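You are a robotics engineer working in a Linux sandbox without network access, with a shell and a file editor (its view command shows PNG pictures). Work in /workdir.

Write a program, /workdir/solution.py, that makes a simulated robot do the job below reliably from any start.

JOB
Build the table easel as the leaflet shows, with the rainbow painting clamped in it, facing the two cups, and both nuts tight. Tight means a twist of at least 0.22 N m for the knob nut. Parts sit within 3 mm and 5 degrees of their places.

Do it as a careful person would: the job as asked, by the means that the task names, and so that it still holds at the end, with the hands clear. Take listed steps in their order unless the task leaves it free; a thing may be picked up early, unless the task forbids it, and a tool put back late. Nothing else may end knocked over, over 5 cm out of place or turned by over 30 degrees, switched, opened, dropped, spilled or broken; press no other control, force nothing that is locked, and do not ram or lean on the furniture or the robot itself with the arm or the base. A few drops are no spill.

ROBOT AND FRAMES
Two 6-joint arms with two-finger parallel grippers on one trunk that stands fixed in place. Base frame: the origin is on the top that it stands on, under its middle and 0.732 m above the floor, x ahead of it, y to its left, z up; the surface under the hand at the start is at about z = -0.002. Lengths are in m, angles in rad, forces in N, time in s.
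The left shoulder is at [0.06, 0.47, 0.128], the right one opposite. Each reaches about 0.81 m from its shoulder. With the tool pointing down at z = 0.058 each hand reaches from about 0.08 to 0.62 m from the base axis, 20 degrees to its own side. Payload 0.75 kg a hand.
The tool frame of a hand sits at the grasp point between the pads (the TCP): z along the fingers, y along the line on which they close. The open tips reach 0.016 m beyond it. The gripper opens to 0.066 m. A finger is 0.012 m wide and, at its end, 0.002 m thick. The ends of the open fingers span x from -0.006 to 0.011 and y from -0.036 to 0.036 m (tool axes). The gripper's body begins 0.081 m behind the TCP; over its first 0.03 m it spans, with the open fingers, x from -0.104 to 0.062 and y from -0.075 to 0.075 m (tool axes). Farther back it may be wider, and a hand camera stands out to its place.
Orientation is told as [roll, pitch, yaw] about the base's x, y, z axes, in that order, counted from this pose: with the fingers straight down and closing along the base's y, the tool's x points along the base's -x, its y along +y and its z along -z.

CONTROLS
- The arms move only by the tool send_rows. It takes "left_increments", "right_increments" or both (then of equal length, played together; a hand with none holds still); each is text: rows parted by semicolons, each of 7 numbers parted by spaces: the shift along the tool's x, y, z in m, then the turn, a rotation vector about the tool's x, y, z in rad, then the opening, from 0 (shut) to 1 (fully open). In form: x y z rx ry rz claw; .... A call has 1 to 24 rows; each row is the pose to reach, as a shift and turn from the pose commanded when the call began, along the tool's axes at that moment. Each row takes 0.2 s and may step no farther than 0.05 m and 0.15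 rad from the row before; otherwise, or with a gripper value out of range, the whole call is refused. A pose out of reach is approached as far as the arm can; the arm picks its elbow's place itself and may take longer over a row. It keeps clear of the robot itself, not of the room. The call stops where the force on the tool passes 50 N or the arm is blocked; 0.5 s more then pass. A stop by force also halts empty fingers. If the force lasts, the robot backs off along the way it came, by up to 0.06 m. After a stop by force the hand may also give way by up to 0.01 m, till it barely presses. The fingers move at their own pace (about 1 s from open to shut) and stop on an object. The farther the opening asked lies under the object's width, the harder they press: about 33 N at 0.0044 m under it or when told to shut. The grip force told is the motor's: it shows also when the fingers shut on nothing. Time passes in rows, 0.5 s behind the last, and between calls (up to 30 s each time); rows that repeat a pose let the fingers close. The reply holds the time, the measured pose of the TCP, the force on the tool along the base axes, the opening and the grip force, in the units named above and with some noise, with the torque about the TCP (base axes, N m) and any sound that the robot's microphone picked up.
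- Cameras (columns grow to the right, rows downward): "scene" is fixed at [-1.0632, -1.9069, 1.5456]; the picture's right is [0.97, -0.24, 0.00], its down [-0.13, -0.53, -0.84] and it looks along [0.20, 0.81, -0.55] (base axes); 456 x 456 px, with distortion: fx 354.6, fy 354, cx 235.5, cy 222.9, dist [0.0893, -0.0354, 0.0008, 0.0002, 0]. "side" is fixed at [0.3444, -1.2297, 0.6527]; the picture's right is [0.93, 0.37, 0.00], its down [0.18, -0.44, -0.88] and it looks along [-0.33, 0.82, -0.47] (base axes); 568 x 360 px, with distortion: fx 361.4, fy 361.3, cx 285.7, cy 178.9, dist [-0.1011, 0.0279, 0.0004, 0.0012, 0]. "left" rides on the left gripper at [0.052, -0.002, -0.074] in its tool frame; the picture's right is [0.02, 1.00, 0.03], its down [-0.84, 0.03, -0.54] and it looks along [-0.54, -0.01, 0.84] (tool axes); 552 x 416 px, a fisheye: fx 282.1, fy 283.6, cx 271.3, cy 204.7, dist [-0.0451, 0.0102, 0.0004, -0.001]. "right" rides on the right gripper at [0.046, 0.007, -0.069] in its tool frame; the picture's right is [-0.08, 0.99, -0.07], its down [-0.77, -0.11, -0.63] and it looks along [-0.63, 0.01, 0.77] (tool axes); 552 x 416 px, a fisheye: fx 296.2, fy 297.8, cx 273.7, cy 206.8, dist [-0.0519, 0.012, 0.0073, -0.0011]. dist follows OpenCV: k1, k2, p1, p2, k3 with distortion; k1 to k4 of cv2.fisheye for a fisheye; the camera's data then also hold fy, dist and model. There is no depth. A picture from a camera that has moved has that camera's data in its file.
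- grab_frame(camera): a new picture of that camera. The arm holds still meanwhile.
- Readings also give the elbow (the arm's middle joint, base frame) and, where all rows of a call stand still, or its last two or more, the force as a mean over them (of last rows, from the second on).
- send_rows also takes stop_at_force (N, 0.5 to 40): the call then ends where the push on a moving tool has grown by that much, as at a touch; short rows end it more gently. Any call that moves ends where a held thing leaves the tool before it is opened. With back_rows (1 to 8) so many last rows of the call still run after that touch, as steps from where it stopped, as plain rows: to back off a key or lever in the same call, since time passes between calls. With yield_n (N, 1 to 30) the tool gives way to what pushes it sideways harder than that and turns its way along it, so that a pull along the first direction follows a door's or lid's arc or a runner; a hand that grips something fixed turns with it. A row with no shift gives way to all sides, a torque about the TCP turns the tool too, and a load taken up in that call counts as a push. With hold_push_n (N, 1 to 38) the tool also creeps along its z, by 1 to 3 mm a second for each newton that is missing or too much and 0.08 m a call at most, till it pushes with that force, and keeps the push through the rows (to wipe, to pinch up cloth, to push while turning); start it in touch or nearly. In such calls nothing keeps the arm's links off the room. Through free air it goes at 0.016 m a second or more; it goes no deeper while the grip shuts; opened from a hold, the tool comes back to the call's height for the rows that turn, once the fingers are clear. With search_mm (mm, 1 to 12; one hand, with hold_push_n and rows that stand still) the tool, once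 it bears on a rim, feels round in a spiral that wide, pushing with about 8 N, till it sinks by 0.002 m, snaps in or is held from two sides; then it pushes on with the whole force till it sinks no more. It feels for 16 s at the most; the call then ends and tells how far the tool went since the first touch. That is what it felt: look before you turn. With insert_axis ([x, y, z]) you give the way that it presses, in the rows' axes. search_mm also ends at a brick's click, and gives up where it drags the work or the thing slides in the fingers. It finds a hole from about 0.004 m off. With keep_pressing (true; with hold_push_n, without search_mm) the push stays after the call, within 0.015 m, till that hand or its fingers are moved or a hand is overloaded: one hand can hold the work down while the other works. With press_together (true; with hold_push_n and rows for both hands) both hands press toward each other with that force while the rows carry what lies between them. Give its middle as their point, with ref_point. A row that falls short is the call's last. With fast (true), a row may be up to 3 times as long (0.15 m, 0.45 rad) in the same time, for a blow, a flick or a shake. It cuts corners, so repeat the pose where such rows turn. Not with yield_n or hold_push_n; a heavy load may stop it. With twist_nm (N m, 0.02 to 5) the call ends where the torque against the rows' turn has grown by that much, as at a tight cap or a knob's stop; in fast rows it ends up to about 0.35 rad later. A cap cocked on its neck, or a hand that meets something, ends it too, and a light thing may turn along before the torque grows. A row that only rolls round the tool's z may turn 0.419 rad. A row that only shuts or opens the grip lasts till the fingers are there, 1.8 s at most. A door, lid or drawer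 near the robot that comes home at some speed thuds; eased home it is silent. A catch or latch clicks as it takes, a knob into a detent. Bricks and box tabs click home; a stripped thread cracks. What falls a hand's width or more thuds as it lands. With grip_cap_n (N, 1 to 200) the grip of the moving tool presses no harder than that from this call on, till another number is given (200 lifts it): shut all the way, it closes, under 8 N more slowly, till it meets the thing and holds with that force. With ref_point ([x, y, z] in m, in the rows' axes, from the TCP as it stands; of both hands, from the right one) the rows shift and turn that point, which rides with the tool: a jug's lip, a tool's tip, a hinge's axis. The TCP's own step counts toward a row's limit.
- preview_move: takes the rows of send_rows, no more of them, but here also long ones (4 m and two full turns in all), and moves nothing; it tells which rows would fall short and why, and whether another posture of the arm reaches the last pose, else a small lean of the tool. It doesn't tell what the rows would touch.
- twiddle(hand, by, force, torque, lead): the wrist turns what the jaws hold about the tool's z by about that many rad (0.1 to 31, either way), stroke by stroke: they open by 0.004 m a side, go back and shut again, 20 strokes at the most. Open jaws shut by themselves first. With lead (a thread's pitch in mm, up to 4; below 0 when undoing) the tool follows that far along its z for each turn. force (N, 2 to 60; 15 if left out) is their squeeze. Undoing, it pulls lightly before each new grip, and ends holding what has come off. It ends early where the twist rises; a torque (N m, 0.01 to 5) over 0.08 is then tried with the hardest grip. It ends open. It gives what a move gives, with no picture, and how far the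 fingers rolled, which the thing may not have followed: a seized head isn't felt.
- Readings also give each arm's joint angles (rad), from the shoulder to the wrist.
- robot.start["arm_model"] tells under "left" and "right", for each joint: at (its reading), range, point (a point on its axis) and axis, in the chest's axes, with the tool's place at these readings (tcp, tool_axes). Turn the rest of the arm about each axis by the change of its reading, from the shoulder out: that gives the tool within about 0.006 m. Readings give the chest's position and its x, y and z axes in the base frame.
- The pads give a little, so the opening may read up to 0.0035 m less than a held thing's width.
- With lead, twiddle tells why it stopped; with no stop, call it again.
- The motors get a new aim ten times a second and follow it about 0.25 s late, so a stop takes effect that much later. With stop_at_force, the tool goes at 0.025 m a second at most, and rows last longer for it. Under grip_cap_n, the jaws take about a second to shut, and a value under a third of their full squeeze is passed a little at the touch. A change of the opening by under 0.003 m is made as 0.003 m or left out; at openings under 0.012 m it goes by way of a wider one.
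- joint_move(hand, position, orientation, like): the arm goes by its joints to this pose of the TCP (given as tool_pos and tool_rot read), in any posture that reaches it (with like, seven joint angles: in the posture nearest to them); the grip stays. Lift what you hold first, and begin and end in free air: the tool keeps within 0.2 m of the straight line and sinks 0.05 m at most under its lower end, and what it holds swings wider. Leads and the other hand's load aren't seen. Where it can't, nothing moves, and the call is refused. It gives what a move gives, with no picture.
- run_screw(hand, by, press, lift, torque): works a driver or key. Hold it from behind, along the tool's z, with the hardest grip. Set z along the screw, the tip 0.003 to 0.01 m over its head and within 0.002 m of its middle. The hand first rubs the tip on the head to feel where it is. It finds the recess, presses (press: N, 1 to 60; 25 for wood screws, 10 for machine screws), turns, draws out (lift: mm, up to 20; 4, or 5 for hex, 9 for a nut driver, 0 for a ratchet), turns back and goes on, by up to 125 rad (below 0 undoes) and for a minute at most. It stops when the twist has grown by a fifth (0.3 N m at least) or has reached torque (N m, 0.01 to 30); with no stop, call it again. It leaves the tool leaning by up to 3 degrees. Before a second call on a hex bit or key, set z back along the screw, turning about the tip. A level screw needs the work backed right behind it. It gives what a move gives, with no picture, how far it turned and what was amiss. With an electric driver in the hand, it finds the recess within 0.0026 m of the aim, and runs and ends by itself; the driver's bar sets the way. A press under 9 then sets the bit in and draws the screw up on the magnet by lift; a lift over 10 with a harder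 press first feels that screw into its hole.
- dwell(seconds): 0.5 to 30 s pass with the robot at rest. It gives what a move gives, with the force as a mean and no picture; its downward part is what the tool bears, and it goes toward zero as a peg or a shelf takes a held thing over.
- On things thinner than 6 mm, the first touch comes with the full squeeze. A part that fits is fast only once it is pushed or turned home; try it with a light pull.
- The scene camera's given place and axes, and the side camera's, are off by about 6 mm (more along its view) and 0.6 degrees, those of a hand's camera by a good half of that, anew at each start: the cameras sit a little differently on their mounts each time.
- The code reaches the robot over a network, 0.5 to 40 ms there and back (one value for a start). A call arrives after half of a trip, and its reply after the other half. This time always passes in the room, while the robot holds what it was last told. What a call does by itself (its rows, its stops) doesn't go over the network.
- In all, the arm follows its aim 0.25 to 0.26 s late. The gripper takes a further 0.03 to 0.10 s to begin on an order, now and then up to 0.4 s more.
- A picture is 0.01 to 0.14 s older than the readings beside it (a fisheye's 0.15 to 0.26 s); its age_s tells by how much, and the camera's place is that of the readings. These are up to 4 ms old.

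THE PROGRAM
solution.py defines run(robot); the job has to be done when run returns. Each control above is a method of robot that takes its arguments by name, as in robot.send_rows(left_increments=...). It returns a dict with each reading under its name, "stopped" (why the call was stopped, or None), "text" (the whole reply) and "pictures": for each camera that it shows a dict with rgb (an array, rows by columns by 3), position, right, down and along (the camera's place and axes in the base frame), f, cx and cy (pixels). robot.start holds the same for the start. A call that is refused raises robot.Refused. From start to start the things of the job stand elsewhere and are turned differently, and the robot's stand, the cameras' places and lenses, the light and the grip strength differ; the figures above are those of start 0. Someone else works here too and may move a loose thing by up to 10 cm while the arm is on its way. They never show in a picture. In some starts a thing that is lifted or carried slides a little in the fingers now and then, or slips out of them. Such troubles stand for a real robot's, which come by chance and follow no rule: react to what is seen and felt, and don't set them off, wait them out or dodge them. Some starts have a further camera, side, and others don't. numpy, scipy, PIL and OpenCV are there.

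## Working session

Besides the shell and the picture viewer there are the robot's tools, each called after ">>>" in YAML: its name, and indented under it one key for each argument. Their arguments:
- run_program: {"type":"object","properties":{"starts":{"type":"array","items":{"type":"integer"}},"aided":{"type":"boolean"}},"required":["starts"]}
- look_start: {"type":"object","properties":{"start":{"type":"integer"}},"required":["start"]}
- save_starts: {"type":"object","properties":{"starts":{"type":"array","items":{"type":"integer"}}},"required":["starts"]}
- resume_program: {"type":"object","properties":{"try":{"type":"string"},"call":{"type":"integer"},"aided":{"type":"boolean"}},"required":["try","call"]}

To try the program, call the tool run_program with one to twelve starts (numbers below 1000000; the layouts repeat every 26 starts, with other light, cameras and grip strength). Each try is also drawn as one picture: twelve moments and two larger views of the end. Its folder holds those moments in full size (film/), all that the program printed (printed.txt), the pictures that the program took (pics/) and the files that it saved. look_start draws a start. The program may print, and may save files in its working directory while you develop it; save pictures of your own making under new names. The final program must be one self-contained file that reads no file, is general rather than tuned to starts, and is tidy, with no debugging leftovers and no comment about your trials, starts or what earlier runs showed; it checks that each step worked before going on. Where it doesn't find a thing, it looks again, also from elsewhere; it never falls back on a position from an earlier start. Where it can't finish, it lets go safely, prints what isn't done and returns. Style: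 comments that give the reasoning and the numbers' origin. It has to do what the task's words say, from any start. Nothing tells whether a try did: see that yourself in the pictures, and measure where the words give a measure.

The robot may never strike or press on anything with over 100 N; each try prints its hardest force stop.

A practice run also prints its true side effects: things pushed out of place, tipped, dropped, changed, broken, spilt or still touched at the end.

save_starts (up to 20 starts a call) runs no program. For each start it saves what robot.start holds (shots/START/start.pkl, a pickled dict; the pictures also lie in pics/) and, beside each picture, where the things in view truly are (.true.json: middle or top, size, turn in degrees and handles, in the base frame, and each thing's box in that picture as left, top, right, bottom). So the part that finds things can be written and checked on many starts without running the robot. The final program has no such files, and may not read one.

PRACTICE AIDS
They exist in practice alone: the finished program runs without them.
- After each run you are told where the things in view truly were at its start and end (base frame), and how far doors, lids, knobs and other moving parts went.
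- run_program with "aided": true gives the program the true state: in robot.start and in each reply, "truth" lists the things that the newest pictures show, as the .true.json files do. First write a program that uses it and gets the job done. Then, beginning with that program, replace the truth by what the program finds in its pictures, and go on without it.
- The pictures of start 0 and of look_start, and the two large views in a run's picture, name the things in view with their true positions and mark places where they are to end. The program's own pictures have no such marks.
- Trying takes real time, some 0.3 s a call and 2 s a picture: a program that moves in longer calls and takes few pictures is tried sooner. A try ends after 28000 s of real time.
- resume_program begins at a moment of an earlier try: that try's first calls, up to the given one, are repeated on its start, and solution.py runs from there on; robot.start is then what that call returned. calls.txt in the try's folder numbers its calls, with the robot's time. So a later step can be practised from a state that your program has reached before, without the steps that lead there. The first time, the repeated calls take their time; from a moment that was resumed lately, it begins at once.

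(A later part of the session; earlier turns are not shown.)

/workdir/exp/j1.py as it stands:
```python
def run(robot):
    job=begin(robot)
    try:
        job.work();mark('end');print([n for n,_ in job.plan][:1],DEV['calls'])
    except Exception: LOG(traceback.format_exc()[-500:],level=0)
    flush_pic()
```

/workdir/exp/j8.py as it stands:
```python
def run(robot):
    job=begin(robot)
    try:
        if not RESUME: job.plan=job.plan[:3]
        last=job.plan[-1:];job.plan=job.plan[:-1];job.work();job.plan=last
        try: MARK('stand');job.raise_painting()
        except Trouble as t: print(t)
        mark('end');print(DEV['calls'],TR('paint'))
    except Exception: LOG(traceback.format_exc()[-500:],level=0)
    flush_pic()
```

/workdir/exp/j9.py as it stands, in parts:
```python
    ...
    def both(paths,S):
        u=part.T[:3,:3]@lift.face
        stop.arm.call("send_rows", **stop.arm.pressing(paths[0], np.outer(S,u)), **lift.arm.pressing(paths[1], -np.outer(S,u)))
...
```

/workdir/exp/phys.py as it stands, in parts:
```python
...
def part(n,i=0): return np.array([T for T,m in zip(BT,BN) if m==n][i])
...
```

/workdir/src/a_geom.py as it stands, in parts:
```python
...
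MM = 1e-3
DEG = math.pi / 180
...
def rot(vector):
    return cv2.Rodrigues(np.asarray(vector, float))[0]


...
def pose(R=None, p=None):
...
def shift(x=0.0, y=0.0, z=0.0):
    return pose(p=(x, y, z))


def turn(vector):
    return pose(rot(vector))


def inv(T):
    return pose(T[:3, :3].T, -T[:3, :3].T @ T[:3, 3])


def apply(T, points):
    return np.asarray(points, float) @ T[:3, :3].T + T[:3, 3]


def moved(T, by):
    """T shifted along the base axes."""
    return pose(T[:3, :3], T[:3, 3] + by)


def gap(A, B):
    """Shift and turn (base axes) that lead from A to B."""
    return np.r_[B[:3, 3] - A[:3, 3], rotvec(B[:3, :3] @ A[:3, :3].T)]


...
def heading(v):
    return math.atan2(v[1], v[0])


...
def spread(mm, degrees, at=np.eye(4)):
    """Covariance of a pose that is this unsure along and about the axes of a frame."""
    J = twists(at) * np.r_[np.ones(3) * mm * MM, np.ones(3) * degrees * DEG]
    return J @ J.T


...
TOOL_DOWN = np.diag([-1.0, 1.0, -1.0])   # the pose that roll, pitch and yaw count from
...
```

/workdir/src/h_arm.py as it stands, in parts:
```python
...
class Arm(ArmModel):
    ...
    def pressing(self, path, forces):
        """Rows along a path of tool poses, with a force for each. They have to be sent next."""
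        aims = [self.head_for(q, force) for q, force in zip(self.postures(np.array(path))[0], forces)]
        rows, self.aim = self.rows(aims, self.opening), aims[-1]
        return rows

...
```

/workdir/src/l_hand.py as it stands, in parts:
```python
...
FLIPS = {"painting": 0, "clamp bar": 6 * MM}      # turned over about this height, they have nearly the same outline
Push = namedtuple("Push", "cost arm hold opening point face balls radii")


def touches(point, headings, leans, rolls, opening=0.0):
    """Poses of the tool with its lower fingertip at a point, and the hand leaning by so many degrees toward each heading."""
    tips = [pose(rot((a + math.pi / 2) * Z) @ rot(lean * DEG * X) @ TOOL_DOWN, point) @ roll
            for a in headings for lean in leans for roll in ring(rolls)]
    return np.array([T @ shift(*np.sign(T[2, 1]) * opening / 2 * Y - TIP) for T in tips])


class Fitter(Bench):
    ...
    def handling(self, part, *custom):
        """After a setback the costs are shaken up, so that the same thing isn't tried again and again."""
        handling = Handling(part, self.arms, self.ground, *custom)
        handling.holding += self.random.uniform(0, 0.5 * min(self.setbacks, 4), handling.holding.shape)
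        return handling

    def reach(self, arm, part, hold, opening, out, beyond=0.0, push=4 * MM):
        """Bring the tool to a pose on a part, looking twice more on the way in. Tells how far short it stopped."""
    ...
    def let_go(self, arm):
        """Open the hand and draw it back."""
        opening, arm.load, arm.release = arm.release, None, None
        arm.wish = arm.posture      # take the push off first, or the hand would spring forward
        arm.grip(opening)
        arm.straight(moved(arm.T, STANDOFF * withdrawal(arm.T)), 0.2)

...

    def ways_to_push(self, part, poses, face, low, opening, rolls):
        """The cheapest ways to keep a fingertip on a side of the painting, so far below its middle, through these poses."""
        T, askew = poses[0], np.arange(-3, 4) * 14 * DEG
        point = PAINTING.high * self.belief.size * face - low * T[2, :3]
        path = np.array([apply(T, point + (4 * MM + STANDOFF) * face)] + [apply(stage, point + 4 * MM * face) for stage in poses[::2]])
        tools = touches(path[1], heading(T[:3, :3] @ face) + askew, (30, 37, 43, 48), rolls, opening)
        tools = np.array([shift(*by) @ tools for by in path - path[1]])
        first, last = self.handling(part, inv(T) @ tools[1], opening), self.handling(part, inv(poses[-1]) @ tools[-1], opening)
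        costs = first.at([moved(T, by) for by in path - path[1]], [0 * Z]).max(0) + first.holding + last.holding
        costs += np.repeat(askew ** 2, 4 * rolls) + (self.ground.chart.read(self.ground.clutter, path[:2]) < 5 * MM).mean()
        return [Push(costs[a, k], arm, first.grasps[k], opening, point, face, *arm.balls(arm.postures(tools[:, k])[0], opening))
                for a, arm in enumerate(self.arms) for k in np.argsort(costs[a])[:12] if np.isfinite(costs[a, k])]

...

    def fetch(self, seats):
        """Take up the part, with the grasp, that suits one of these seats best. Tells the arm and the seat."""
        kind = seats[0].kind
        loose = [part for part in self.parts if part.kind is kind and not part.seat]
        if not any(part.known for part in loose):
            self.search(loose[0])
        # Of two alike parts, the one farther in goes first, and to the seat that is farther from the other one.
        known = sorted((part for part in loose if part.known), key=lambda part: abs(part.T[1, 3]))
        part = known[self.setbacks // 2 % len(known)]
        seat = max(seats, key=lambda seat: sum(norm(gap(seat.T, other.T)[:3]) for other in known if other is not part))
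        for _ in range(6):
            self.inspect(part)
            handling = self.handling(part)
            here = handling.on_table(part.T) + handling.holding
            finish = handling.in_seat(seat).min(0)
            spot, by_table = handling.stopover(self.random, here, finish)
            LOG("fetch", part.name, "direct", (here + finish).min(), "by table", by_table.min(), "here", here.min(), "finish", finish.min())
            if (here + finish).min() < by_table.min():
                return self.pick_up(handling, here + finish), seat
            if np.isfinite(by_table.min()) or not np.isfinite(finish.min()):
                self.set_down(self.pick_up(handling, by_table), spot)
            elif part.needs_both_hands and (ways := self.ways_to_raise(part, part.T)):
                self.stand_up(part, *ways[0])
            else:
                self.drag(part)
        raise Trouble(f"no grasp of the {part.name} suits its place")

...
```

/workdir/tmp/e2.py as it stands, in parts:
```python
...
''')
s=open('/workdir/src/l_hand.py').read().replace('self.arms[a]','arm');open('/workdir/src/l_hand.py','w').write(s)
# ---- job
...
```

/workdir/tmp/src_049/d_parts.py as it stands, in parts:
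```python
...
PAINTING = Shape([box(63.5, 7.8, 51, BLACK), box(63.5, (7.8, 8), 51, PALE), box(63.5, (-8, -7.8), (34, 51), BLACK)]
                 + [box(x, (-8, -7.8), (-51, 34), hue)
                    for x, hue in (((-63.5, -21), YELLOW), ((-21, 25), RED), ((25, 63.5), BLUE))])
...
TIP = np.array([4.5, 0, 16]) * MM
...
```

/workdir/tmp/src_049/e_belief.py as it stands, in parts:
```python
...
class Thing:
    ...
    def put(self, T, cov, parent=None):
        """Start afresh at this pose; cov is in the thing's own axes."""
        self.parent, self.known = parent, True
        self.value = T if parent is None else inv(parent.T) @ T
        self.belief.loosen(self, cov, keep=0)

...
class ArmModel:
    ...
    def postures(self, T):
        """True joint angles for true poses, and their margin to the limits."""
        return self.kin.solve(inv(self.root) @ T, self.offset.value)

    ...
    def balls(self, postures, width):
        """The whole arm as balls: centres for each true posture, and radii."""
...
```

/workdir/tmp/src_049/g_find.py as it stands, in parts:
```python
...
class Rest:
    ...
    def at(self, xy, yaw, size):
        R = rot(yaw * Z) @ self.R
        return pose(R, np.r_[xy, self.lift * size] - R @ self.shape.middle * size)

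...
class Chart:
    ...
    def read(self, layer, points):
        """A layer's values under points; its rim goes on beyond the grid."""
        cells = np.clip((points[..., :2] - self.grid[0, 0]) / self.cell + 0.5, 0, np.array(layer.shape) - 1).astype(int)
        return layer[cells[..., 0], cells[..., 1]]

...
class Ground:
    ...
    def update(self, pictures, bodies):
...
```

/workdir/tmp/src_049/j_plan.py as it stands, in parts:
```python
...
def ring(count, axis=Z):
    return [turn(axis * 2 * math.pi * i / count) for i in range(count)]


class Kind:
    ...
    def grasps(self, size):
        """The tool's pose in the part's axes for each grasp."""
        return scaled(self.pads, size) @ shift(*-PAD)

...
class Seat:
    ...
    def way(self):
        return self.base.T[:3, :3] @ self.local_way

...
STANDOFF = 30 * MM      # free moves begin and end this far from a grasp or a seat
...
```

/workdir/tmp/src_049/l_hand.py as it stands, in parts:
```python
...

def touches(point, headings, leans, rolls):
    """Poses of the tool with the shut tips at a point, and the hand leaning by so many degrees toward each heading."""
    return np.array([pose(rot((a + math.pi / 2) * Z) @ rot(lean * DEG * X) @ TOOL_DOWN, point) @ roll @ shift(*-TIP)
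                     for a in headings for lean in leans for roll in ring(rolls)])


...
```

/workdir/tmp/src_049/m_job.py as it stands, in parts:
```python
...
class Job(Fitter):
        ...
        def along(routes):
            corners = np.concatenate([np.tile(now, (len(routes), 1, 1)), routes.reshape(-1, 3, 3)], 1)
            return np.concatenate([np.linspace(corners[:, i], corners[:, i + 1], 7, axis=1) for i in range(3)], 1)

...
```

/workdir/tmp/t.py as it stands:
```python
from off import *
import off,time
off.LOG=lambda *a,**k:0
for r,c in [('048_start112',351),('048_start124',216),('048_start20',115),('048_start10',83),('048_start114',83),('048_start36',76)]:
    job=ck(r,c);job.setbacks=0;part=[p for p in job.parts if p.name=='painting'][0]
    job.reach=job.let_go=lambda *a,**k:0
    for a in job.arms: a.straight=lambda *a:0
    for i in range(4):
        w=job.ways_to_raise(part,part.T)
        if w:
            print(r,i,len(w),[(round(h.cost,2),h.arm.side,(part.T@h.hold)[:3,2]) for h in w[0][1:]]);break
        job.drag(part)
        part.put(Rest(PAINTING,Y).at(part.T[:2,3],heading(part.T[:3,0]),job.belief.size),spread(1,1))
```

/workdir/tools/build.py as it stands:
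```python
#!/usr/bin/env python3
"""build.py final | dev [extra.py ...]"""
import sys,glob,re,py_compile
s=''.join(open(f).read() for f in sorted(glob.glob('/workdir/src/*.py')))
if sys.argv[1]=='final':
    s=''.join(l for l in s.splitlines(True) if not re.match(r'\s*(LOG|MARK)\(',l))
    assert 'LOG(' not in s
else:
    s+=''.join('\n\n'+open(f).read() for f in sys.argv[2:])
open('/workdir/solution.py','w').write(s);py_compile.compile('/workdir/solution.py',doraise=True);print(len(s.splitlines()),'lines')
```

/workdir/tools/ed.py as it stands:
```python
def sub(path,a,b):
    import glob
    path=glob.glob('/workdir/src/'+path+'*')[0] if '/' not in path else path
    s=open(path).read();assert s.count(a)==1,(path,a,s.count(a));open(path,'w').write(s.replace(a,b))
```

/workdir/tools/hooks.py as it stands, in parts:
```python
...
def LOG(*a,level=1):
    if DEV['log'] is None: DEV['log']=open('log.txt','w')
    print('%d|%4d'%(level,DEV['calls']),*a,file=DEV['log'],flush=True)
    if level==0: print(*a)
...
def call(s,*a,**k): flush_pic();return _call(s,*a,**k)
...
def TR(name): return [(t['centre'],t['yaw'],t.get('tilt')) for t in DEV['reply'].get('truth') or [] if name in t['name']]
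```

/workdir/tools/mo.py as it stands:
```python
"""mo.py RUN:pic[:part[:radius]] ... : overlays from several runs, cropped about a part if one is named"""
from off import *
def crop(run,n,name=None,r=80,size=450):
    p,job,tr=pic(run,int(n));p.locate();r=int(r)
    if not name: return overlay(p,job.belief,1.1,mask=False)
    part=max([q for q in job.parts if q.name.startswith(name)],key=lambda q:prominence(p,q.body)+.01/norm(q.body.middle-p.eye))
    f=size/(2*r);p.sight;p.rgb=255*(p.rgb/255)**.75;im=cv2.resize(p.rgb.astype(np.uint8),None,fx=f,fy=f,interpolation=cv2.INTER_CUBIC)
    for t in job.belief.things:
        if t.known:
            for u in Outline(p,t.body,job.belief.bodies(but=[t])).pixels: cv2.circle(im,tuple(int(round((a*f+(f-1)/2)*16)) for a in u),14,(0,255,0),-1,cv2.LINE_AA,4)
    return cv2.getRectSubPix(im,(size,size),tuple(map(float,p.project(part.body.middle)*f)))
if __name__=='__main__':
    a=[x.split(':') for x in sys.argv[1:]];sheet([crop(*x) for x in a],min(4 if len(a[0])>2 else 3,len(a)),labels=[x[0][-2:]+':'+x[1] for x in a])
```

```bash
cd /workdir; cat > tmp/e.py <<'EOF'
from ed import sub
s=open('src/l_hand.py').read()
a=s.index('    def ways_to_push');b=s.index('    def fetch')
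s=s[:a]+'''    def ways_to_push(self, part, poses, face, point):
        """The cheapest ways to keep the shut tips on a point of a part's face while it goes through these poses."""
        T, askew = poses[0], np.array([-42, -28, -12, 12, 28, 42]) * DEG      # askew, only a corner of the tips touches
        path = np.array([apply(T, point + (4 * MM + STANDOFF) * face)] + [apply(stage, point + 4 * MM * face) for stage in poses[::2]])
        tools = touches(path[1], heading(T[:3, :3] @ face) + askew, (37, 41, 45, 49), 4)
        tools = np.array([shift(*by) @ tools for by in path - path[1]])
        first, last = self.handling(part, inv(T) @ tools[1]), self.handling(part, inv(poses[-1]) @ tools[-1])
        costs = first.at([moved(T, by) for by in path - path[1]], [0 * Z]).max(0) + first.holding + last.holding
        costs += np.repeat(askew ** 2, 16) + abs(tools[1, :, 2, 0])      # with their edge level, they touch where they are aimed
        costs += (self.ground.chart.read(self.ground.clutter, path[:2]) < 5 * MM).mean()
        return [Push(costs[a, k], arm, first.grasps[k], point, face, *arm.balls(arm.postures(tools[:, k])[0], 0))
                for a, arm in enumerate(self.arms) for k in np.argsort(costs[a])[:12] if np.isfinite(costs[a, k])]

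    def ways_to_raise(self, part, T):
        """The ways to tip a painting that lies at T onto an edge, best first: its poses, and the two hands' pushes."""
        half, up = PAINTING.high * self.belief.size, np.sign(T[2, 1]) * Y
        ways = []
        for end in (X, -X, Z, -Z) if T[2, :3] @ up > math.cos(8 * DEG) else ():
            # The foot is kept pressed on the table, and slides by some mm. Going 3 degrees farther makes up for that.
            pivot, side = shift(*-half * (end + up)), np.cross(end, up)
            poses = np.array([moved(T @ pivot @ turn(a * side) @ inv(pivot), -a * MM * Z) for a in np.linspace(0, 93 * DEG, 13)])
            sides = [self.ways_to_push(part, poses, face, half * (face + end) - 14 * MM * end) for face in (side, -side)]
            ways += [(poses, one, two) for one, two in itertools.product(*sides) if one.arm is not two.arm
                     and min((cdist(a, b) - one.radii[:, None] - two.radii).min() for a, b in zip(one.balls, two.balls)) > 8 * MM]
        return sorted(ways, key=lambda way: way[1].cost + way[2].cost)

    def stand_up(self, part, poses, *pushes):
        """Tip a lying painting onto an edge. It is wider than a hand opens, so it swings between the shut tips of both."""
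        poses = inv(part.T) @ poses
        for push in pushes:
            LOG("stand up", push.arm.side, push.face, (part.T @ push.hold)[:3, 2:].T.ravel())
            self.reach(push.arm, part, push.hold, 0.0, part.T[:3, :3] @ push.face, 3 * MM)
        # Both hands squeeze and let go together, or one would shove it along. With 4 N it neither slips nor binds.
        squeeze, rows = [1.5, 3, 4] + [4] * len(poses) + [4, 2, 0], {}
        poses = part.T @ np.r_[[poses[0]] * 3, poses, [poses[-1]] * 3]
        for push in pushes:
            path = [moved(part.T @ push.hold, apply(T, push.point) - apply(part.T, push.point + 4 * MM * push.face)) for T in poses]
            rows.update(push.arm.pressing(path, -np.outer(squeeze, part.T[:3, :3] @ push.face)))
        part.put(poses[-1], spread(6, 6))
        part.tumbled = True
        pushes[0].arm.call("send_rows", **rows)
        LOG("  tip", *[(gap(push.arm.sent, push.arm.T)[:3] * 1e3).round() for push in pushes], TR('paint'))
        for push in pushes:
            self.let_go(push.arm)

'''+s[b:]
open('src/l_hand.py','w').write(s)
sub('l_','''def touches(point, headings, leans, rolls, opening=0.0):
    """Poses of the tool with its lower fingertip at a point, and the hand leaning by so many degrees toward each heading."""
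    tips = [pose(rot((a + math.pi / 2) * Z) @ rot(lean * DEG * X) @ TOOL_DOWN, point) @ roll
            for a in headings for lean in leans for roll in ring(rolls)]
    return np.array([T @ shift(*np.sign(T[2, 1]) * opening / 2 * Y - TIP) for T in tips])
''','''def touches(point, headings, leans, rolls):
    """Poses of the tool with the shut tips at a point, and the hand leaning by so many degrees toward each heading."""
    return np.array([pose(rot((a + math.pi / 2) * Z) @ rot(lean * DEG * X) @ TOOL_DOWN, point) @ roll @ shift(*-TIP)
                     for a in headings for lean in leans for roll in ring(rolls)])
''')
sub('l_','cost arm hold opening point','cost arm hold point')
EOF
tools/py tmp/e.py; python3 tools/build.py dev tools/hooks.py exp/j8.py;  tools/py tmp/t.py | sed 's/np.float64//g;s/array//g'; tools/lq 050_start114 124 175 | cut -c1-150 | tail -22
```

```text
2739 lines
048_start112 1 48 [((0.37), 'left', ([-0.01, -0.75, -0.66])), ((0.43), 'right', ([ 0.01,  0.6 , -0.8 ]))]
048_start124 1 48 [((0.28), 'left', ([-0.51, -0.41, -0.75])), ((0.36), 'right', ([ 0.47,  0.38, -0.8 ]))]
048_start20 1 48 [((0.47), 'left', ([-0.59, -0.12, -0.8 ])), ((0.6), 'right', ([ 0.58,  0.41, -0.71]))]
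048_start10 0 36 [((0.44), 'right', ([ 0.13,  0.74, -0.66])), ((0.27), 'left', ([-0.13, -0.74, -0.66]))]
048_start114 1 30 [((0.33), 'right', ([-0.11,  0.59, -0.8 ])), ((0.33), 'left', ([-0.14, -0.59, -0.8 ]))]
048_start36 1 22 [((0.38), 'right', ([ 0.11,  0.59, -0.8 ])), ((0.31), 'left', ([-0.11, -0.59, -0.8 ]))]
 124 identified painting True [430.34 181.8 14.19] [ 0.01 0.98 -0.17] [([0.42, 0.18, 0.01], -77.0, 80)]
 124 fetch painting direct inf by table inf here inf finish 0.12
 124 drag left painting [ 15.78 -16.18 0. 14.78 -50.26 0. ] [ 0.15 0.09 -0.98]
 152 identified painting True [444.82 144.94 11.31] [ 0. 1. -0.08] [([0.44, 0.15, 0.00], -79.0, 85)]
 152 fetch painting direct inf by table inf here inf finish 0.12
 152 stand up right [-1. -0. -0.] [ 0.04 0.69 -0.72 0.45 0.07 0.02]
 167 stand up left [1. 0. 0.] [ 0.14 -0.73 -0.67 0.44 0.22 0.02]
```

```bash
cd /workdir && tail -32 runs/050_start114/log.txt | grep -v "fit [a-oq-z]" | cut -c1-110; n=$(grep PIC runs/050_start114/log.txt | tail -1 | awk '{print $(NF-1)}'); tools/py tools/mo.py 050_start114:$((n-1)) 050_start114:$n
```

```text
2| 152 painting cand 0.28 [492. 128.  48.] -27 0.05
2| 152 painting cand 0.28 [455. 150.  51.] -177 0.02
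2| 152 painting cand 0.27 [455. 148.  48.] 8 -0.0
2| 152 painting cand 0.27 [490. 153.  48.] 12 -0.01
2| 152 painting cand 0.26 [445. 120.  23.] -88 0.4
2| 152 painting cand 0.26 [450. 113.   9.] 98 0.11
2| 152 painting cand 0.26 [445. 158.  23.] 98 0.82
2| 152 painting cand 0.21 [432. 145.   9.] 0 0.49
2| 152 painting cand 0.15 [442. 160.   9.] 98 -0.02
2| 152 painting cand 0.14 [450. 108.   9.] 98 -0.02
2| 152 painting cand 0.11 [442. 133.   9.] 89 -0.03
1| 152 identified painting True [444.82 144.94  11.31] [ 0.    1.   -0.08] [([0.443, 0.152, 0.008], -79.0, 85)
1| 152 fetch painting direct inf by table inf here inf finish 0.12129982408387929
1| 152 stand up right [-1. -0. -0.] [ 0.04  0.69 -0.72  0.45  0.07  0.02]
1| 157 PIC 48 right
2| 157   fit painting 0.1 126 0.65 1.6
2| 157   fit painting 3 125 0.6 0.8
1| 160 settle 3 0.2 0.3
1| 161 PIC 49 right
2| 161   fit painting 0.1 128 0.62 1.3
2| 161   fit painting 3 126 0.6 0.6
2| 162   glide 8.0 [-1.4  8.8  0.3 -4.6  4.2  0.3] [-8.1, -8.6, 0.5]
2| 163   glide 16.0 [-3.8 16.  -0.6  2.  -0.6  1.5] [-7.0, -8.3, 1.5]
2| 164   glide 24.0 [-3.3 23.4  0.6  1.5 -4.  -1.7] [-7.8, -8.3, 0.5]
2| 165   glide 32.0 [-6.6 31.6  0.6 -3.3 -1.5  3.3] [-7.5, -9.5, 1.0]
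2| 166   glide 33.7 [-6.2 32.6 -0.   0.   0.6  1.9] [-7.6, -8.7, 1.3]
2| 167   glide 35.2 [-7.5 35.1  0.   2.4  2.   2.3] [-8.2, -8.3, 1.5]
1| 167 stand up left [1. 0. 0.] [ 0.14 -0.73 -0.67  0.44  0.22  0.02]
1| 170 PIC 50 left
2| 170   fit painting 0.1 113 0.19 1.8
2| 170   fit painting 3 133 0.24 4.9
1| 170 MARK end real 527 cpu 122 clock 359.2 rss 633
```

View /workdir/tmp/a.png

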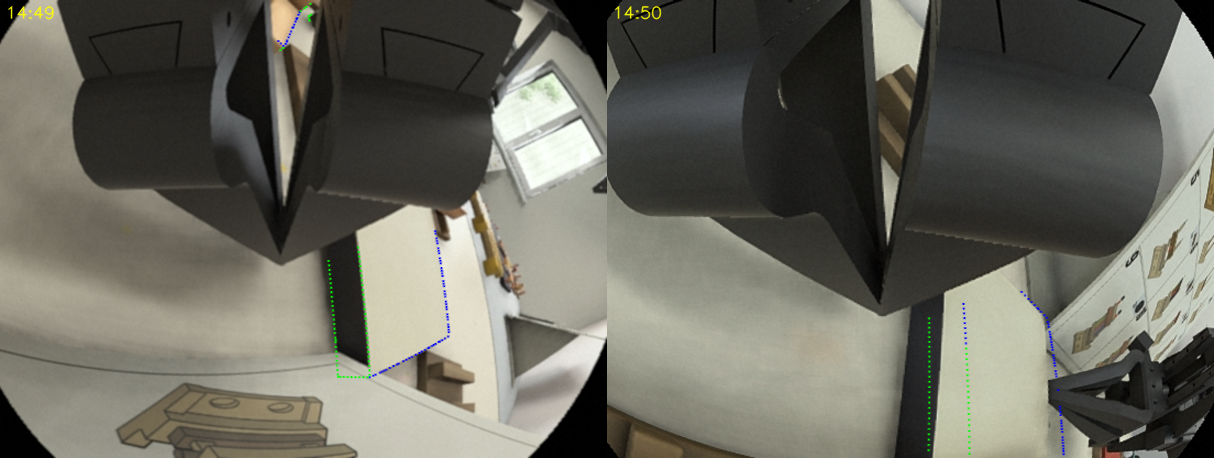

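```bash
cd /workdir && python3 tools/build.py dev tools/hooks.py exp/j1.py
```

```text
2735 lines
```

>>> run_program:
  starts: [112,114,124,10,20,8,119]
  aided: true

```text
start 112: the program ran to its end; ended at 3978 s after 3176 calls; force stops 0; side effects: none; picture: runs/055_start112/film.png
truly, at the start (base frame, m): easel base middle [0.38, 0.09, 0.014], turned -99.0 degrees; upright middle [0.383, 0.336, 0.023], turned 163.0 degrees; upright middle [0.43, 0.343, 0.022], turned -92.0 degrees; ledge peg middle [0.264, -0.222, 0.012], turned -16.0 degrees; ledge peg middle [0.292, -0.113, 0.012], turned 172.0 degrees; foot rail middle [0.116, -0.12, 0.005], turned 89.0 degrees; ledge middle [0.248, 0.387, 0.012], turned 59.0 degrees; rainbow painting middle [0.506, 0.27, 0.009], turned -79.0 degrees; clamp bar middle [0.314, -0.449, 0.004], turned -153.0 degrees; head rail middle [0.132, -0.344, 0.003], turned 9.0 degrees; steel cup middle [0.272, -0.338, 0.011], turned 128.0 degrees; steel cup middle [0.469, -0.302, 0.011], turned -93.0 degrees; knob nut middle [0.181, -0.064, 0.004], turned 115.0 degrees; knob nut middle [0.191, 0.155, 0.004], turned -90.0 degrees; peg board middle [0.287, -0.137, 0.002], turned 74.0 degrees; clamp rest middle [0.39, -0.215, 0.003], turned -102.0 degrees
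truly, at the end (base frame, m): easel base middle [0.215, 0.032, 0.014], turned -105.0 degrees; upright middle [0.249, 0.083, 0.123], turned -105.0 degrees; upright middle [0.218, -0.03, 0.123], turned -105.0 degrees; ledge peg middle [0.252, 0.094, 0.068], turned 166.0 degrees; foot rail middle [0.234, 0.026, 0.039], turned -105.0 degrees; ledge middle [0.222, 0.03, 0.091], turned -105.0 degrees; rainbow painting middle [0.214, 0.03, 0.137], turned -105.0 degrees; clamp bar middle [0.22, 0.03, 0.187], turned -105.0 degrees; head rail middle [0.232, 0.026, 0.222], turned -106.0 degrees; steel cup middle [0.154, 0.009, 0.017], turned -124.0 degrees; steel cup middle [0.172, 0.081, 0.017], turned 63.0 degrees; knob nut middle [0.217, -0.029, 0.234], turned 54.0 degrees; knob nut middle [0.248, 0.083, 0.234], turned -146.0 degrees; drive roller middle [0.338, -0.648, 0.019], turned -31.0 degrees; top block middle [0.18, -0.598, 0.007], turned -100.0 degrees; top roller middle [0.394, -0.667, 0.02], turned -31.0 degrees
Setback (stand the painting up): no grasp of the painting suits its place.
Setback (fit the ledge): the ledge slipped out of the left hand.
[] 3176

start 114: the program ran to its end; ended at 4376 s after 2581 calls; force stops 0; side effects: none; picture: runs/055_start114/film.png
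truly, at the start (base frame, m): easel base middle [0.233, -0.053, 0.013], turned -171.0 degrees; upright middle [0.316, 0.186, 0.022], turned -169.0 degrees; upright middle [0.366, 0.203, 0.022], turned -167.0 degrees; ledge peg middle [0.15, 0.223, 0.012], turned 175.0 degrees; ledge peg middle [0.144, 0.145, 0.012], turned -4.0 degrees; foot rail middle [0.197, -0.307, 0.004], turned -44.0 degrees; ledge middle [0.34, -0.255, 0.011], turned -94.0 degrees; rainbow painting middle [0.415, 0.205, 0.025], turned -90.0 degrees; clamp bar middle [0.454, -0.272, 0.008], turned -83.0 degrees; head rail middle [0.428, -0.485, 0.002], turned -81.0 degrees; steel cup middle [0.35, -0.573, 0.011], turned -121.0 degrees; steel cup middle [0.35, -0.505, 0.011], turned 169.0 degrees; knob nut middle [0.215, 0.105, 0.003], turned -150.0 degrees; knob nut middle [0.28, 0.397, 0.003], turned -27.0 degrees; clamp rest middle [0.451, -0.252, 0.003], turned -85.0 degrees; upright board middle [0.341, 0.192, 0.004], turned -80.0 degrees
truly, at the end (base frame, m): easel base middle [0.246, -0.017, 0.013], turned 81.0 degrees; upright middle [0.218, -0.072, 0.122], turned -99.0 degrees; upright middle [0.237, 0.045, 0.122], turned -99.0 degrees; ledge peg middle [0.239, 0.057, 0.068], turned -9.0 degrees; foot rail middle [0.227, -0.014, 0.038], turned 81.0 degrees; ledge middle [0.239, -0.016, 0.09], turned 81.0 degrees; rainbow painting middle [0.246, -0.018, 0.136], turned 81.0 degrees; clamp bar middle [0.241, -0.016, 0.187], turned 81.0 degrees; head rail middle [0.229, -0.014, 0.222], turned -100.0 degrees; steel cup middle [0.294, -0.063, 0.016], turned -137.0 degrees; steel cup middle [0.306, 0.011, 0.016], turned 133.0 degrees; knob nut middle [0.219, -0.072, 0.234], turned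 -114.0 degrees; knob nut middle [0.239, 0.045, 0.234], turned 35.0 degrees; corner block middle [0.321, 0.62, 0.012], turned -107.0 degrees; corner block middle [0.227, 0.614, 0.012], turned -112.0 degrees; corner block middle [0.152, 0.608, 0.012], turned -55.0 degrees
Setback (stand the painting up): no grasp of the painting suits its place.
Setback (stand the painting up): no grasp of the painting suits its place.
Setback (fit the pegs): the fingers didn't close on the peg.
Setback (fit the pegs): the fingers didn't close on the peg.
Setback (fit the pegs): the fingers didn't close on the peg.
Setback (fit the pegs): the fingers didn't close on the peg.
Setback (fit the pegs): the fingers didn't close on the peg.
Setback (fit the pegs): the fingers didn't close on the peg.
Setback (fit the pegs): the peg slipped out of the left hand.
Setback (fit the nuts): the fingers didn't close on the nut.
Setback (fit the nuts): the right arm finds no clear way.
Setback (fit the nuts): the right arm finds no clear way.
[] 2581

start 124: the program ran to its end; ended at 5048 s after 3441 calls; force stops 2, the hardest at 72 N; side effects: ea cup1 is still touched; picture: runs/055_start124/film.png
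truly, at the start (base frame, m): easel base middle [0.328, 0.061, 0.015], turned -67.0 degrees; upright middle [0.292, 0.394, 0.023], turned 167.0 degrees; upright middle [0.362, 0.393, 0.016], turned 130.0 degrees; ledge peg middle [0.228, 0.428, 0.013], turned 169.0 degrees; ledge peg middle [0.213, 0.348, 0.013], turned -11.0 degrees; foot rail middle [0.19, -0.288, 0.005], turned 94.0 degrees; ledge middle [0.302, -0.235, 0.013], turned -92.0 degrees; rainbow painting middle [0.456, 0.26, 0.005], turned -64.0 degrees; clamp bar middle [0.383, -0.236, 0.012], turned -86.0 degrees; head rail middle [0.569, -0.367, 0.003], turned -169.0 degrees; steel cup middle [0.344, -0.455, 0.012], turned -7.0 degrees; steel cup middle [0.206, -0.473, 0.012], turned -163.0 degrees; knob nut middle [0.14, 0.18, 0.004], turned 0.0 degrees; knob nut middle [0.15, 0.011, 0.004], turned -21.0 degrees; clamp rest middle [0.384, -0.217, 0.004], turned -91.0 degrees; leaflet middle [0.561, -0.028, 0.13], turned -90.0 degrees
truly, at the end (base frame, m): easel base middle [0.245, 0.063, 0.015], turned -110.0 degrees; upright middle [0.286, 0.113, 0.128], turned -110.0 degrees; upright middle [0.243, -0.002, 0.128], turned -110.0 degrees; ledge peg middle [0.29, 0.125, 0.071], turned 159.0 degrees; ledge peg middle [0.239, -0.014, 0.071], turned 153.0 degrees; foot rail middle [0.265, 0.056, 0.041], turned 70.0 degrees; ledge middle [0.252, 0.06, 0.095], turned -110.0 degrees; rainbow painting middle [0.246, 0.064, 0.143], turned -110.0 degrees; clamp bar middle [0.252, 0.061, 0.195], turned -110.0 degrees; head rail middle [0.263, 0.056, 0.231], turned -110.0 degrees; steel cup middle [0.172, -0.221, 0.012], turned -10.0 degrees; steel cup middle [0.109, -0.267, 0.127], turned 60.0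 degrees; clamp rest middle [0.385, -0.217, 0.004], turned -90.0 degrees; upright board middle [0.309, 0.405, 0.005], turned -98.0 degrees; peg board middle [0.203, 0.352, 0.003], turned -107.0 degrees; top block middle [0.231, -0.587, 0.008], turned -106.0 degrees
Setback (stand the painting up): a painting is nowhere to be seen.
Setback (stand the painting up): no grasp of the painting suits its place.
Setback (stand the painting up): no grasp of the painting suits its place.
Setback (stand the painting up): no grasp of the painting suits its place.
Setback (stand the painting up): the left arm was stopped: out of reach.
Setback (fit the clamp bar): the clamp bar slipped out of the right hand.
Setback (fit the cups): as it is held now, the cup can't be put in.
Setback (fit the cups): something is in the right hand's way.
Setback (fit the cups): the right arm was stopped: stopped in row 7 (right hand): the force on the tool passed its limit at 72 N (the readings are from after the stop); the commanded pose is now the measured one.
Setback (fit the cups): something is in the right hand's way.
Setback (fit the cups): the right arm was stopped: stopped in row 17 (right hand): the force on the tool passed its limit at 50 N (the readings are from after the stop); the commanded pose is now the measured one.
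Setback (fit the cups): the right arm was stopped: stopped in row 14 (right hand): the arm was blocked (forearm on something outside); the commanded pose is now the measured one.
Setback (fit the cups): the right arm was stopped: out of reach.
Setback (fit the cups): the right arm was stopped: out of reach.
['fit the cups'] 3441

start 10: the program ran to its end; ended at 2026 s after 1225 calls; force stops 0; side effects: the hand isn't clear of ea post1; picture: runs/055_start10/film.png
truly, at the start (base frame, m): easel base middle [0.233, -0.053, 0.013], turned -171.0 degrees; upright middle [0.312, 0.185, 0.022], turned 180.0 degrees; upright middle [0.339, 0.199, 0.022], turned -142.0 degrees; ledge peg middle [0.15, 0.223, 0.012], turned 175.0 degrees; ledge peg middle [0.144, 0.145, 0.012], turned -4.0 degrees; foot rail middle [0.197, -0.307, 0.004], turned -44.0 degrees; ledge middle [0.34, -0.255, 0.011], turned -94.0 degrees; rainbow painting middle [0.413, 0.213, 0.009], turned -87.0 degrees; clamp bar middle [0.454, -0.272, 0.008], turned -84.0 degrees; head rail middle [0.428, -0.485, 0.002], turned -81.0 degrees; steel cup middle [0.35, -0.573, 0.011], turned -121.0 degrees; steel cup middle [0.35, -0.505, 0.011], turned 169.0 degrees; knob nut middle [0.215, 0.105, 0.003], turned -150.0 degrees; knob nut middle [0.28, 0.397, 0.003], turned -27.0 degrees; upright board middle [0.341, 0.192, 0.004], turned -80.0 degrees; peg board middle [0.145, 0.144, 0.002], turned -94.0 degrees
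truly, at the end (base frame, m): easel base middle [0.258, -0.042, 0.013], turned 79.0 degrees; upright middle [0.094, 0.183, 0.003], turned 9.0 degrees; upright middle [0.114, 0.181, 0.003], turned 9.0 degrees; ledge peg middle [0.054, 0.215, 0.012], turned -179.0 degrees; ledge peg middle [0.056, 0.136, 0.012], turned 1.0 degrees; foot rail middle [0.197, -0.307, 0.004], turned -44.0 degrees; ledge middle [0.34, -0.255, 0.011], turned -94.0 degrees; rainbow painting middle [0.181, 0.158, 0.004], turned -81.0 degrees; clamp bar middle [0.454, -0.272, 0.008], turned -84.0 degrees; head rail middle [0.428, -0.485, 0.002], turned -81.0 degrees; steel cup middle [0.35, -0.573, 0.011], turned -121.0 degrees; steel cup middle [0.35, -0.505, 0.011], turned 169.0 degrees; knob nut middle [0.095, 0.077, 0.003], turned -104.0 degrees; peg board middle [0.056, 0.136, 0.002], turned -89.0 degrees; upright board middle [0.396, 0.17, 0.004], turned -76.0 degrees; top block middle [0.302, -0.677, 0.006], turned -72.0 degrees
Setback (stand the painting up): no grasp of the painting suits its place.
Setback (stand the painting up): the painting is no longer where it was.
Setback (stand the painting up): a painting is nowhere to be seen.
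Setback (stand the painting up): no grasp of the painting suits its place.
Setback (stand the painting up): no hand has a way to handle the painting.
Setback (stand the painting up): the left arm was stopped: out of reach.
Setback (stand the painting up): the left arm was stopped: out of reach.
Setback (stand the painting up): the left arm was stopped: out of reach.
['stand the painting up'] 1225

start 20: the program ran to its end; ended at 1378 s after 763 calls; force stops 0; side effects: ea rest is still touched; picture: runs/055_start20/film.png
truly, at the start (base frame, m): easel base middle [0.328, 0.06, 0.015], turned -67.0 degrees; upright middle [0.292, 0.394, 0.023], turned 167.0 degrees; upright middle [0.362, 0.393, 0.016], turned 125.0 degrees; ledge peg middle [0.228, 0.428, 0.013], turned 169.0 degrees; ledge peg middle [0.213, 0.348, 0.013], turned -11.0 degrees; foot rail middle [0.19, -0.288, 0.005], turned 94.0 degrees; ledge middle [0.302, -0.235, 0.013], turned -92.0 degrees; rainbow painting middle [0.459, 0.259, 0.005], turned -67.0 degrees; clamp bar middle [0.383, -0.237, 0.012], turned -86.0 degrees; head rail middle [0.569, -0.368, 0.003], turned -169.0 degrees; steel cup middle [0.344, -0.456, 0.012], turned -7.0 degrees; steel cup middle [0.206, -0.473, 0.012], turned -163.0 degrees; knob nut middle [0.14, 0.18, 0.004], turned 0.0 degrees; knob nut middle [0.15, 0.011, 0.004], turned -21.0 degrees; clamp rest middle [0.384, -0.217, 0.004], turned -91.0 degrees; leaflet middle [0.561, -0.028, 0.13], turned -90.0 degrees
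truly, at the end (base frame, m): easel base middle [0.233, -0.011, 0.015], turned -91.0 degrees; upright middle [0.253, -0.072, 0.128], turned -91.0 degrees; upright middle [0.366, 0.388, 0.007], turned 141.0 degrees; ledge peg middle [0.228, 0.428, 0.013], turned 169.0 degrees; ledge peg middle [0.213, 0.348, 0.013], turned -11.0 degrees; foot rail middle [0.19, -0.288, 0.005], turned 94.0 degrees; ledge middle [0.302, -0.235, 0.013], turned -92.0 degrees; rainbow painting middle [0.381, 0.205, 0.047], turned 52.0 degrees; clamp bar middle [0.383, -0.237, 0.012], turned -86.0 degrees; head rail middle [0.569, -0.368, 0.003], turned -169.0 degrees; steel cup middle [0.344, -0.456, 0.012], turned -7.0 degrees; steel cup middle [0.206, -0.473, 0.012], turned -163.0 degrees; upright board middle [0.316, 0.401, 0.005], turned -100.0 degrees; peg board middle [0.213, 0.347, 0.003], turned -101.0 degrees; slotted block middle [0.542, 0.302, 0.007], turned -65.0 degrees; top block middle [0.231, -0.587, 0.008], turned -106.0 degrees
Setback (stand the painting up): no grasp of the painting suits its place.
Setback (fit the uprights): the fingers didn't close on the upright.
Setback (fit the uprights): the fingers didn't close on the upright.
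Setback (fit the uprights): the fingers didn't close on the upright.
Setback (fit the uprights): the fingers didn't close on the upright.
Setback (fit the uprights): the fingers didn't close on the upright.
Setback (fit the uprights): the fingers didn't close on the upright.
Setback (fit the uprights): the fingers didn't close on the upright.
Setback (fit the uprights): the fingers didn't close on the upright.
['fit the uprights'] 763

start 8: the program ran to its end; ended at 2346 s after 1292 calls; force stops 0; side effects: none; picture: runs/055_start8/film.png
truly, at the start (base frame, m): easel base middle [0.38, 0.09, 0.014], turned -99.0 degrees; upright middle [0.383, 0.336, 0.023], turned 163.0 degrees; upright middle [0.43, 0.343, 0.02], turned -92.0 degrees; ledge peg middle [0.264, -0.222, 0.012], turned -16.0 degrees; ledge peg middle [0.292, -0.113, 0.012], turned 172.0 degrees; foot rail middle [0.116, -0.12, 0.005], turned 89.0 degrees; ledge middle [0.248, 0.387, 0.012], turned 59.0 degrees; rainbow painting middle [0.507, 0.268, 0.009], turned -80.0 degrees; clamp bar middle [0.315, -0.451, 0.004], turned -154.0 degrees; head rail middle [0.132, -0.344, 0.003], turned 9.0 degrees; steel cup middle [0.272, -0.338, 0.011], turned 128.0 degrees; steel cup middle [0.469, -0.302, 0.011], turned -93.0 degrees; knob nut middle [0.181, -0.064, 0.004], turned 115.0 degrees; knob nut middle [0.191, 0.155, 0.004], turned -90.0 degrees; peg board middle [0.287, -0.137, 0.002], turned 74.0 degrees; clamp rest middle [0.39, -0.215, 0.003], turned -102.0 degrees
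truly, at the end (base frame, m): easel base middle [0.171, 0.013, 0.014], turned -90.0 degrees; upright middle [0.352, 0.34, 0.023], turned 29.0 degrees; upright middle [0.399, 0.338, 0.02], turned -104.0 degrees; ledge peg middle [0.285, -0.214, 0.012], turned 0.0 degrees; ledge peg middle [0.282, -0.106, 0.013], turned -176.0 degrees; foot rail middle [0.088, -0.204, 0.005], turned 38.0 degrees; ledge middle [0.248, 0.387, 0.012], turned 59.0 degrees; rainbow painting middle [0.495, 0.016, 0.005], turned -97.0 degrees; clamp bar middle [0.315, -0.451, 0.004], turned -154.0 degrees; head rail middle [0.132, -0.344, 0.003], turned 9.0 degrees; steel cup middle [0.272, -0.338, 0.011], turned 128.0 degrees; steel cup middle [0.469, -0.302, 0.011], turned -93.0 degrees; knob nut middle [0.05, -0.14, 0.004], turned 81.0 degrees; knob nut middle [0.069, 0.288, 0.004], turned -118.0 degrees; slotted block middle [0.606, 0.287, 0.006], turned -91.0 degrees; drive roller middle [0.338, -0.648, 0.019], turned -31.0 degrees
Setback (stand the painting up): the painting is no longer where it was.
Setback (stand the painting up): no grasp of the painting suits its place.
Setback (stand the painting up): no grasp of the painting suits its place.
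Setback (stand the painting up): a painting is nowhere to be seen.
Setback (stand the painting up): a painting is nowhere to be seen.
Setback (stand the painting up): a painting is nowhere to be seen.
Setback (stand the painting up): a painting is nowhere to be seen.
Setback (stand the painting up): a painting is nowhere to be seen.
['stand the painting up'] 1292

start 119: the program ran to its end; ended at 2945 s after 1870 calls; force stops 0; side effects: none; picture: runs/055_start119/film.png
truly, at the start (base frame, m): easel base middle [0.232, -0.012, 0.011], turned -86.0 degrees; upright middle [0.328, 0.26, 0.017], turned -161.0 degrees; upright middle [0.379, 0.249, 0.017], turned 179.0 degrees; ledge peg middle [0.171, 0.324, 0.008], turned 170.0 degrees; ledge peg middle [0.156, 0.238, 0.008], turned -10.0 degrees; foot rail middle [0.311, -0.581, 0.0], turned 174.0 degrees; ledge middle [0.258, -0.302, 0.009], turned -110.0 degrees; rainbow painting middle [0.463, 0.213, 0.053], turned 91.0 degrees; clamp bar middle [0.084, -0.279, -0.001], turned 133.0 degrees; head rail middle [0.323, -0.488, -0.002], turned 2.0 degrees; steel cup middle [0.288, -0.41, 0.008], turned -148.0 degrees; steel cup middle [0.458, -0.406, 0.008], turned -179.0 degrees; knob nut middle [0.265, 0.408, -0.001], turned -72.0 degrees; knob nut middle [0.452, 0.06, -0.001], turned -14.0 degrees; clamp rest middle [0.381, -0.27, -0.002], turned -96.0 degrees; upright board middle [0.344, 0.254, -0.001], turned -91.0 degrees
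truly, at the end (base frame, m): easel base middle [0.229, -0.038, 0.011], turned -88.0 degrees; upright middle [0.249, 0.027, 0.131], turned -88.0 degrees; upright middle [0.252, -0.102, 0.131], turned -88.0 degrees; ledge peg middle [0.249, 0.04, 0.07], turned 3.0 degrees; ledge peg middle [0.254, -0.115, 0.071], turned -179.0 degrees; foot rail middle [0.251, -0.038, 0.038], turned 92.0 degrees; ledge middle [0.237, -0.038, 0.095], turned -88.0 degrees; rainbow painting middle [0.23, -0.041, 0.146], turned -88.0 degrees; clamp bar middle [0.236, -0.038, 0.201], turned -88.0 degrees; head rail middle [0.249, -0.038, 0.24], turned -89.0 degrees; steel cup middle [0.169, 0.001, 0.014], turned -27.0 degrees; steel cup middle [0.172, -0.082, 0.014], turned 93.0 degrees; knob nut middle [0.248, 0.026, 0.254], turned 31.0 degrees; knob nut middle [0.252, -0.102, 0.254], turned -1.0 degrees; corner block middle [0.283, 0.614, 0.007], turned -104.0 degrees; corner block middle [0.349, 0.647, 0.007], turned -93.0 degrees
Setback (fit the ledge): the ledge slipped out of the right hand.
Setback (fit the painting): the painting is no longer where it was.
[] 1870
```

```bash
cd /workdir; for s in 112 114 124 10 20 8; do echo "== $s"; grep -E "  tip|drag" runs/055_start$s/log.txt | sed -E 's/drag.*/drag/; s/\.([] ])/\1/g; s/ +/ /g; s/[][(),]//g' | cut -c3-90 | head -12 | tr '\n' ';'; echo; done
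```

```text
== 112
 335 drag; 390 tip  -1 -2 -12 -2 3 -4 0.35 0.161 0.042 -94.0 147; 433 tip  4 -4 -10 -2 3 -2 0.281 0.176 0.041 -98.0 139; 448 drag; 498 drag; 526 drag; 580 tip -1 0 -1  3 4 -1 0.333 0.226 0.043 -128.0 151; 595 drag; 647 tip -4 1 -1 3 2 0 0.333 0.18 0.045 -129.0 179;
== 114
 97 drag; 123 drag; 149 drag; 175 drag; 234 tip  4 -1 -7 -5 2 -2 0.336 0.145 0.048 -84.0 166; 298 tip  1 -3 -7 -1 0 -1 0.347 0.145 0.006 -93.0 92; 341 tip  7 -2 -6 -1 3 -1 0.273 0.148 0.041 -89.0 146; 374 drag; 418 drag; 478 tip  5 -4 -10 -2 1 0 0.322 0.127 0.046 -75.0 153; 524 tip  3 -1 -2 -2 3 0 0.293 0.12 0.045 -78.0 173;
== 124
 255 drag; 307 tip 2 3 3  1 -2 -8 0.333 0.106 0.064 107.0 95; 341 drag; 412 tip -4 3 -4 -2 1 0 0.362 0.122 0.005 107.0 90; 592 tip  4 -2 -8 -3 2 -2 0.307 0.106 0.047 108.0 158; 608 drag; 658 tip 3 2 2 -2 0 -4 0.341 0.1 0.078 124.0 92; 682 drag; 737 tip 1 1 2 -0 1 1 0.317 0.136 0.005 163.0 90; 783 tip -2 -1 -7 -0 3 -2 0.222 0.166 0.055 164.0 90; 800 drag; 846 tip -1 -2 -9 -0 1 3 0.221 0.179 0.046 163.0 90;
== 10
 116 tip  2 -2 -12 -1 2 -1 0.347 0.214 0.055 -94.0 154; 161 tip -5 2 -8 -2 -4 1 0.389 0.212 0.011 -95.0 83; 204 tip  -3 -1 -11 -2 4 -5 0.318 0.221 0.054 -97.0 147; 248 tip 11 -4 -7 4 2 3 0.287 0.225 0.053 -87.0 164; 292 tip -8 2 -8 -4 -1 -1 0.344 0.232 0.012 -87.0 90; 417 tip  -9 3 -10 -7 -2 -2 0.351 0.238 0.012 -87.0 90; 489 tip  -1 -1 -14 -1 2 -0 0.322 0.199 0.06 -91.0 179; 538 tip  6 -2 -10 -5 3 -0 0.203 0.203 0.048 -85.0 21; 730 tip -0 2 -3  8 -4 0 0.298 0.199 0.062 -84.0 174; 771 tip -0 2 -1  4 -1 1 0.412 0.208 0.04 -87.0 36; 814 tip  -0 -3 -13 -3 2 -1 0.328 0.186 0.047 -84.0 156; 905 tip  3 -3 -12 -4 -0 0 0.276 0.202 0.059 -86.0 158;
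== 20
 130 drag; 195 drag; 244 tip 2 3 3  0 -3 -6 0.315 0.11 0.059 118.0 90; 260 drag; 312 tip -1 -0 -6  0 3 -3 0.326 0.086 0.048 85.0 166; 327 drag; 355 drag; 409 tip 3 4 0 -1 -1 2 0.451 0.086 0.047 89.0 161; 469 tip  4 -2 -5 -1 2 -0 0.346 0.089 0.048 90.0 1;
== 8
 326 drag; 357 drag; 412 tip  1 -1 -1 4 4 0 0.265 0.036 0.046 -99.0 165; 503 tip  1 3 -0  2 -2 0 0.381 0.053 0.047 -94.0 29; 546 tip  0 -2 -8 -1 4 -4 0.299 0.052 0.044 -88.0 145; 587 tip  1 3 -0  1 -1 3 0.39 0.045 0.045 -92.0 25; 652 tip -2 -2 -7  2 5 -4 0.309 0.042 0.043 -88.0 145; 694 tip -0 -3 1 -9 2 -9 0.309 0.044 0.005 -87.0 90; 753 tip -1 2 1 -14 -1 -24 0.311 0.043 0.005 -92.0 90; 800 tip -1 -0 1 -17 5 -10 0.305 0.044 0.005 -93.0 90; 848 tip -0 1 3 -15 6 -14 0.302 0.045 0.005 -95.0 90; 866 drag;
```

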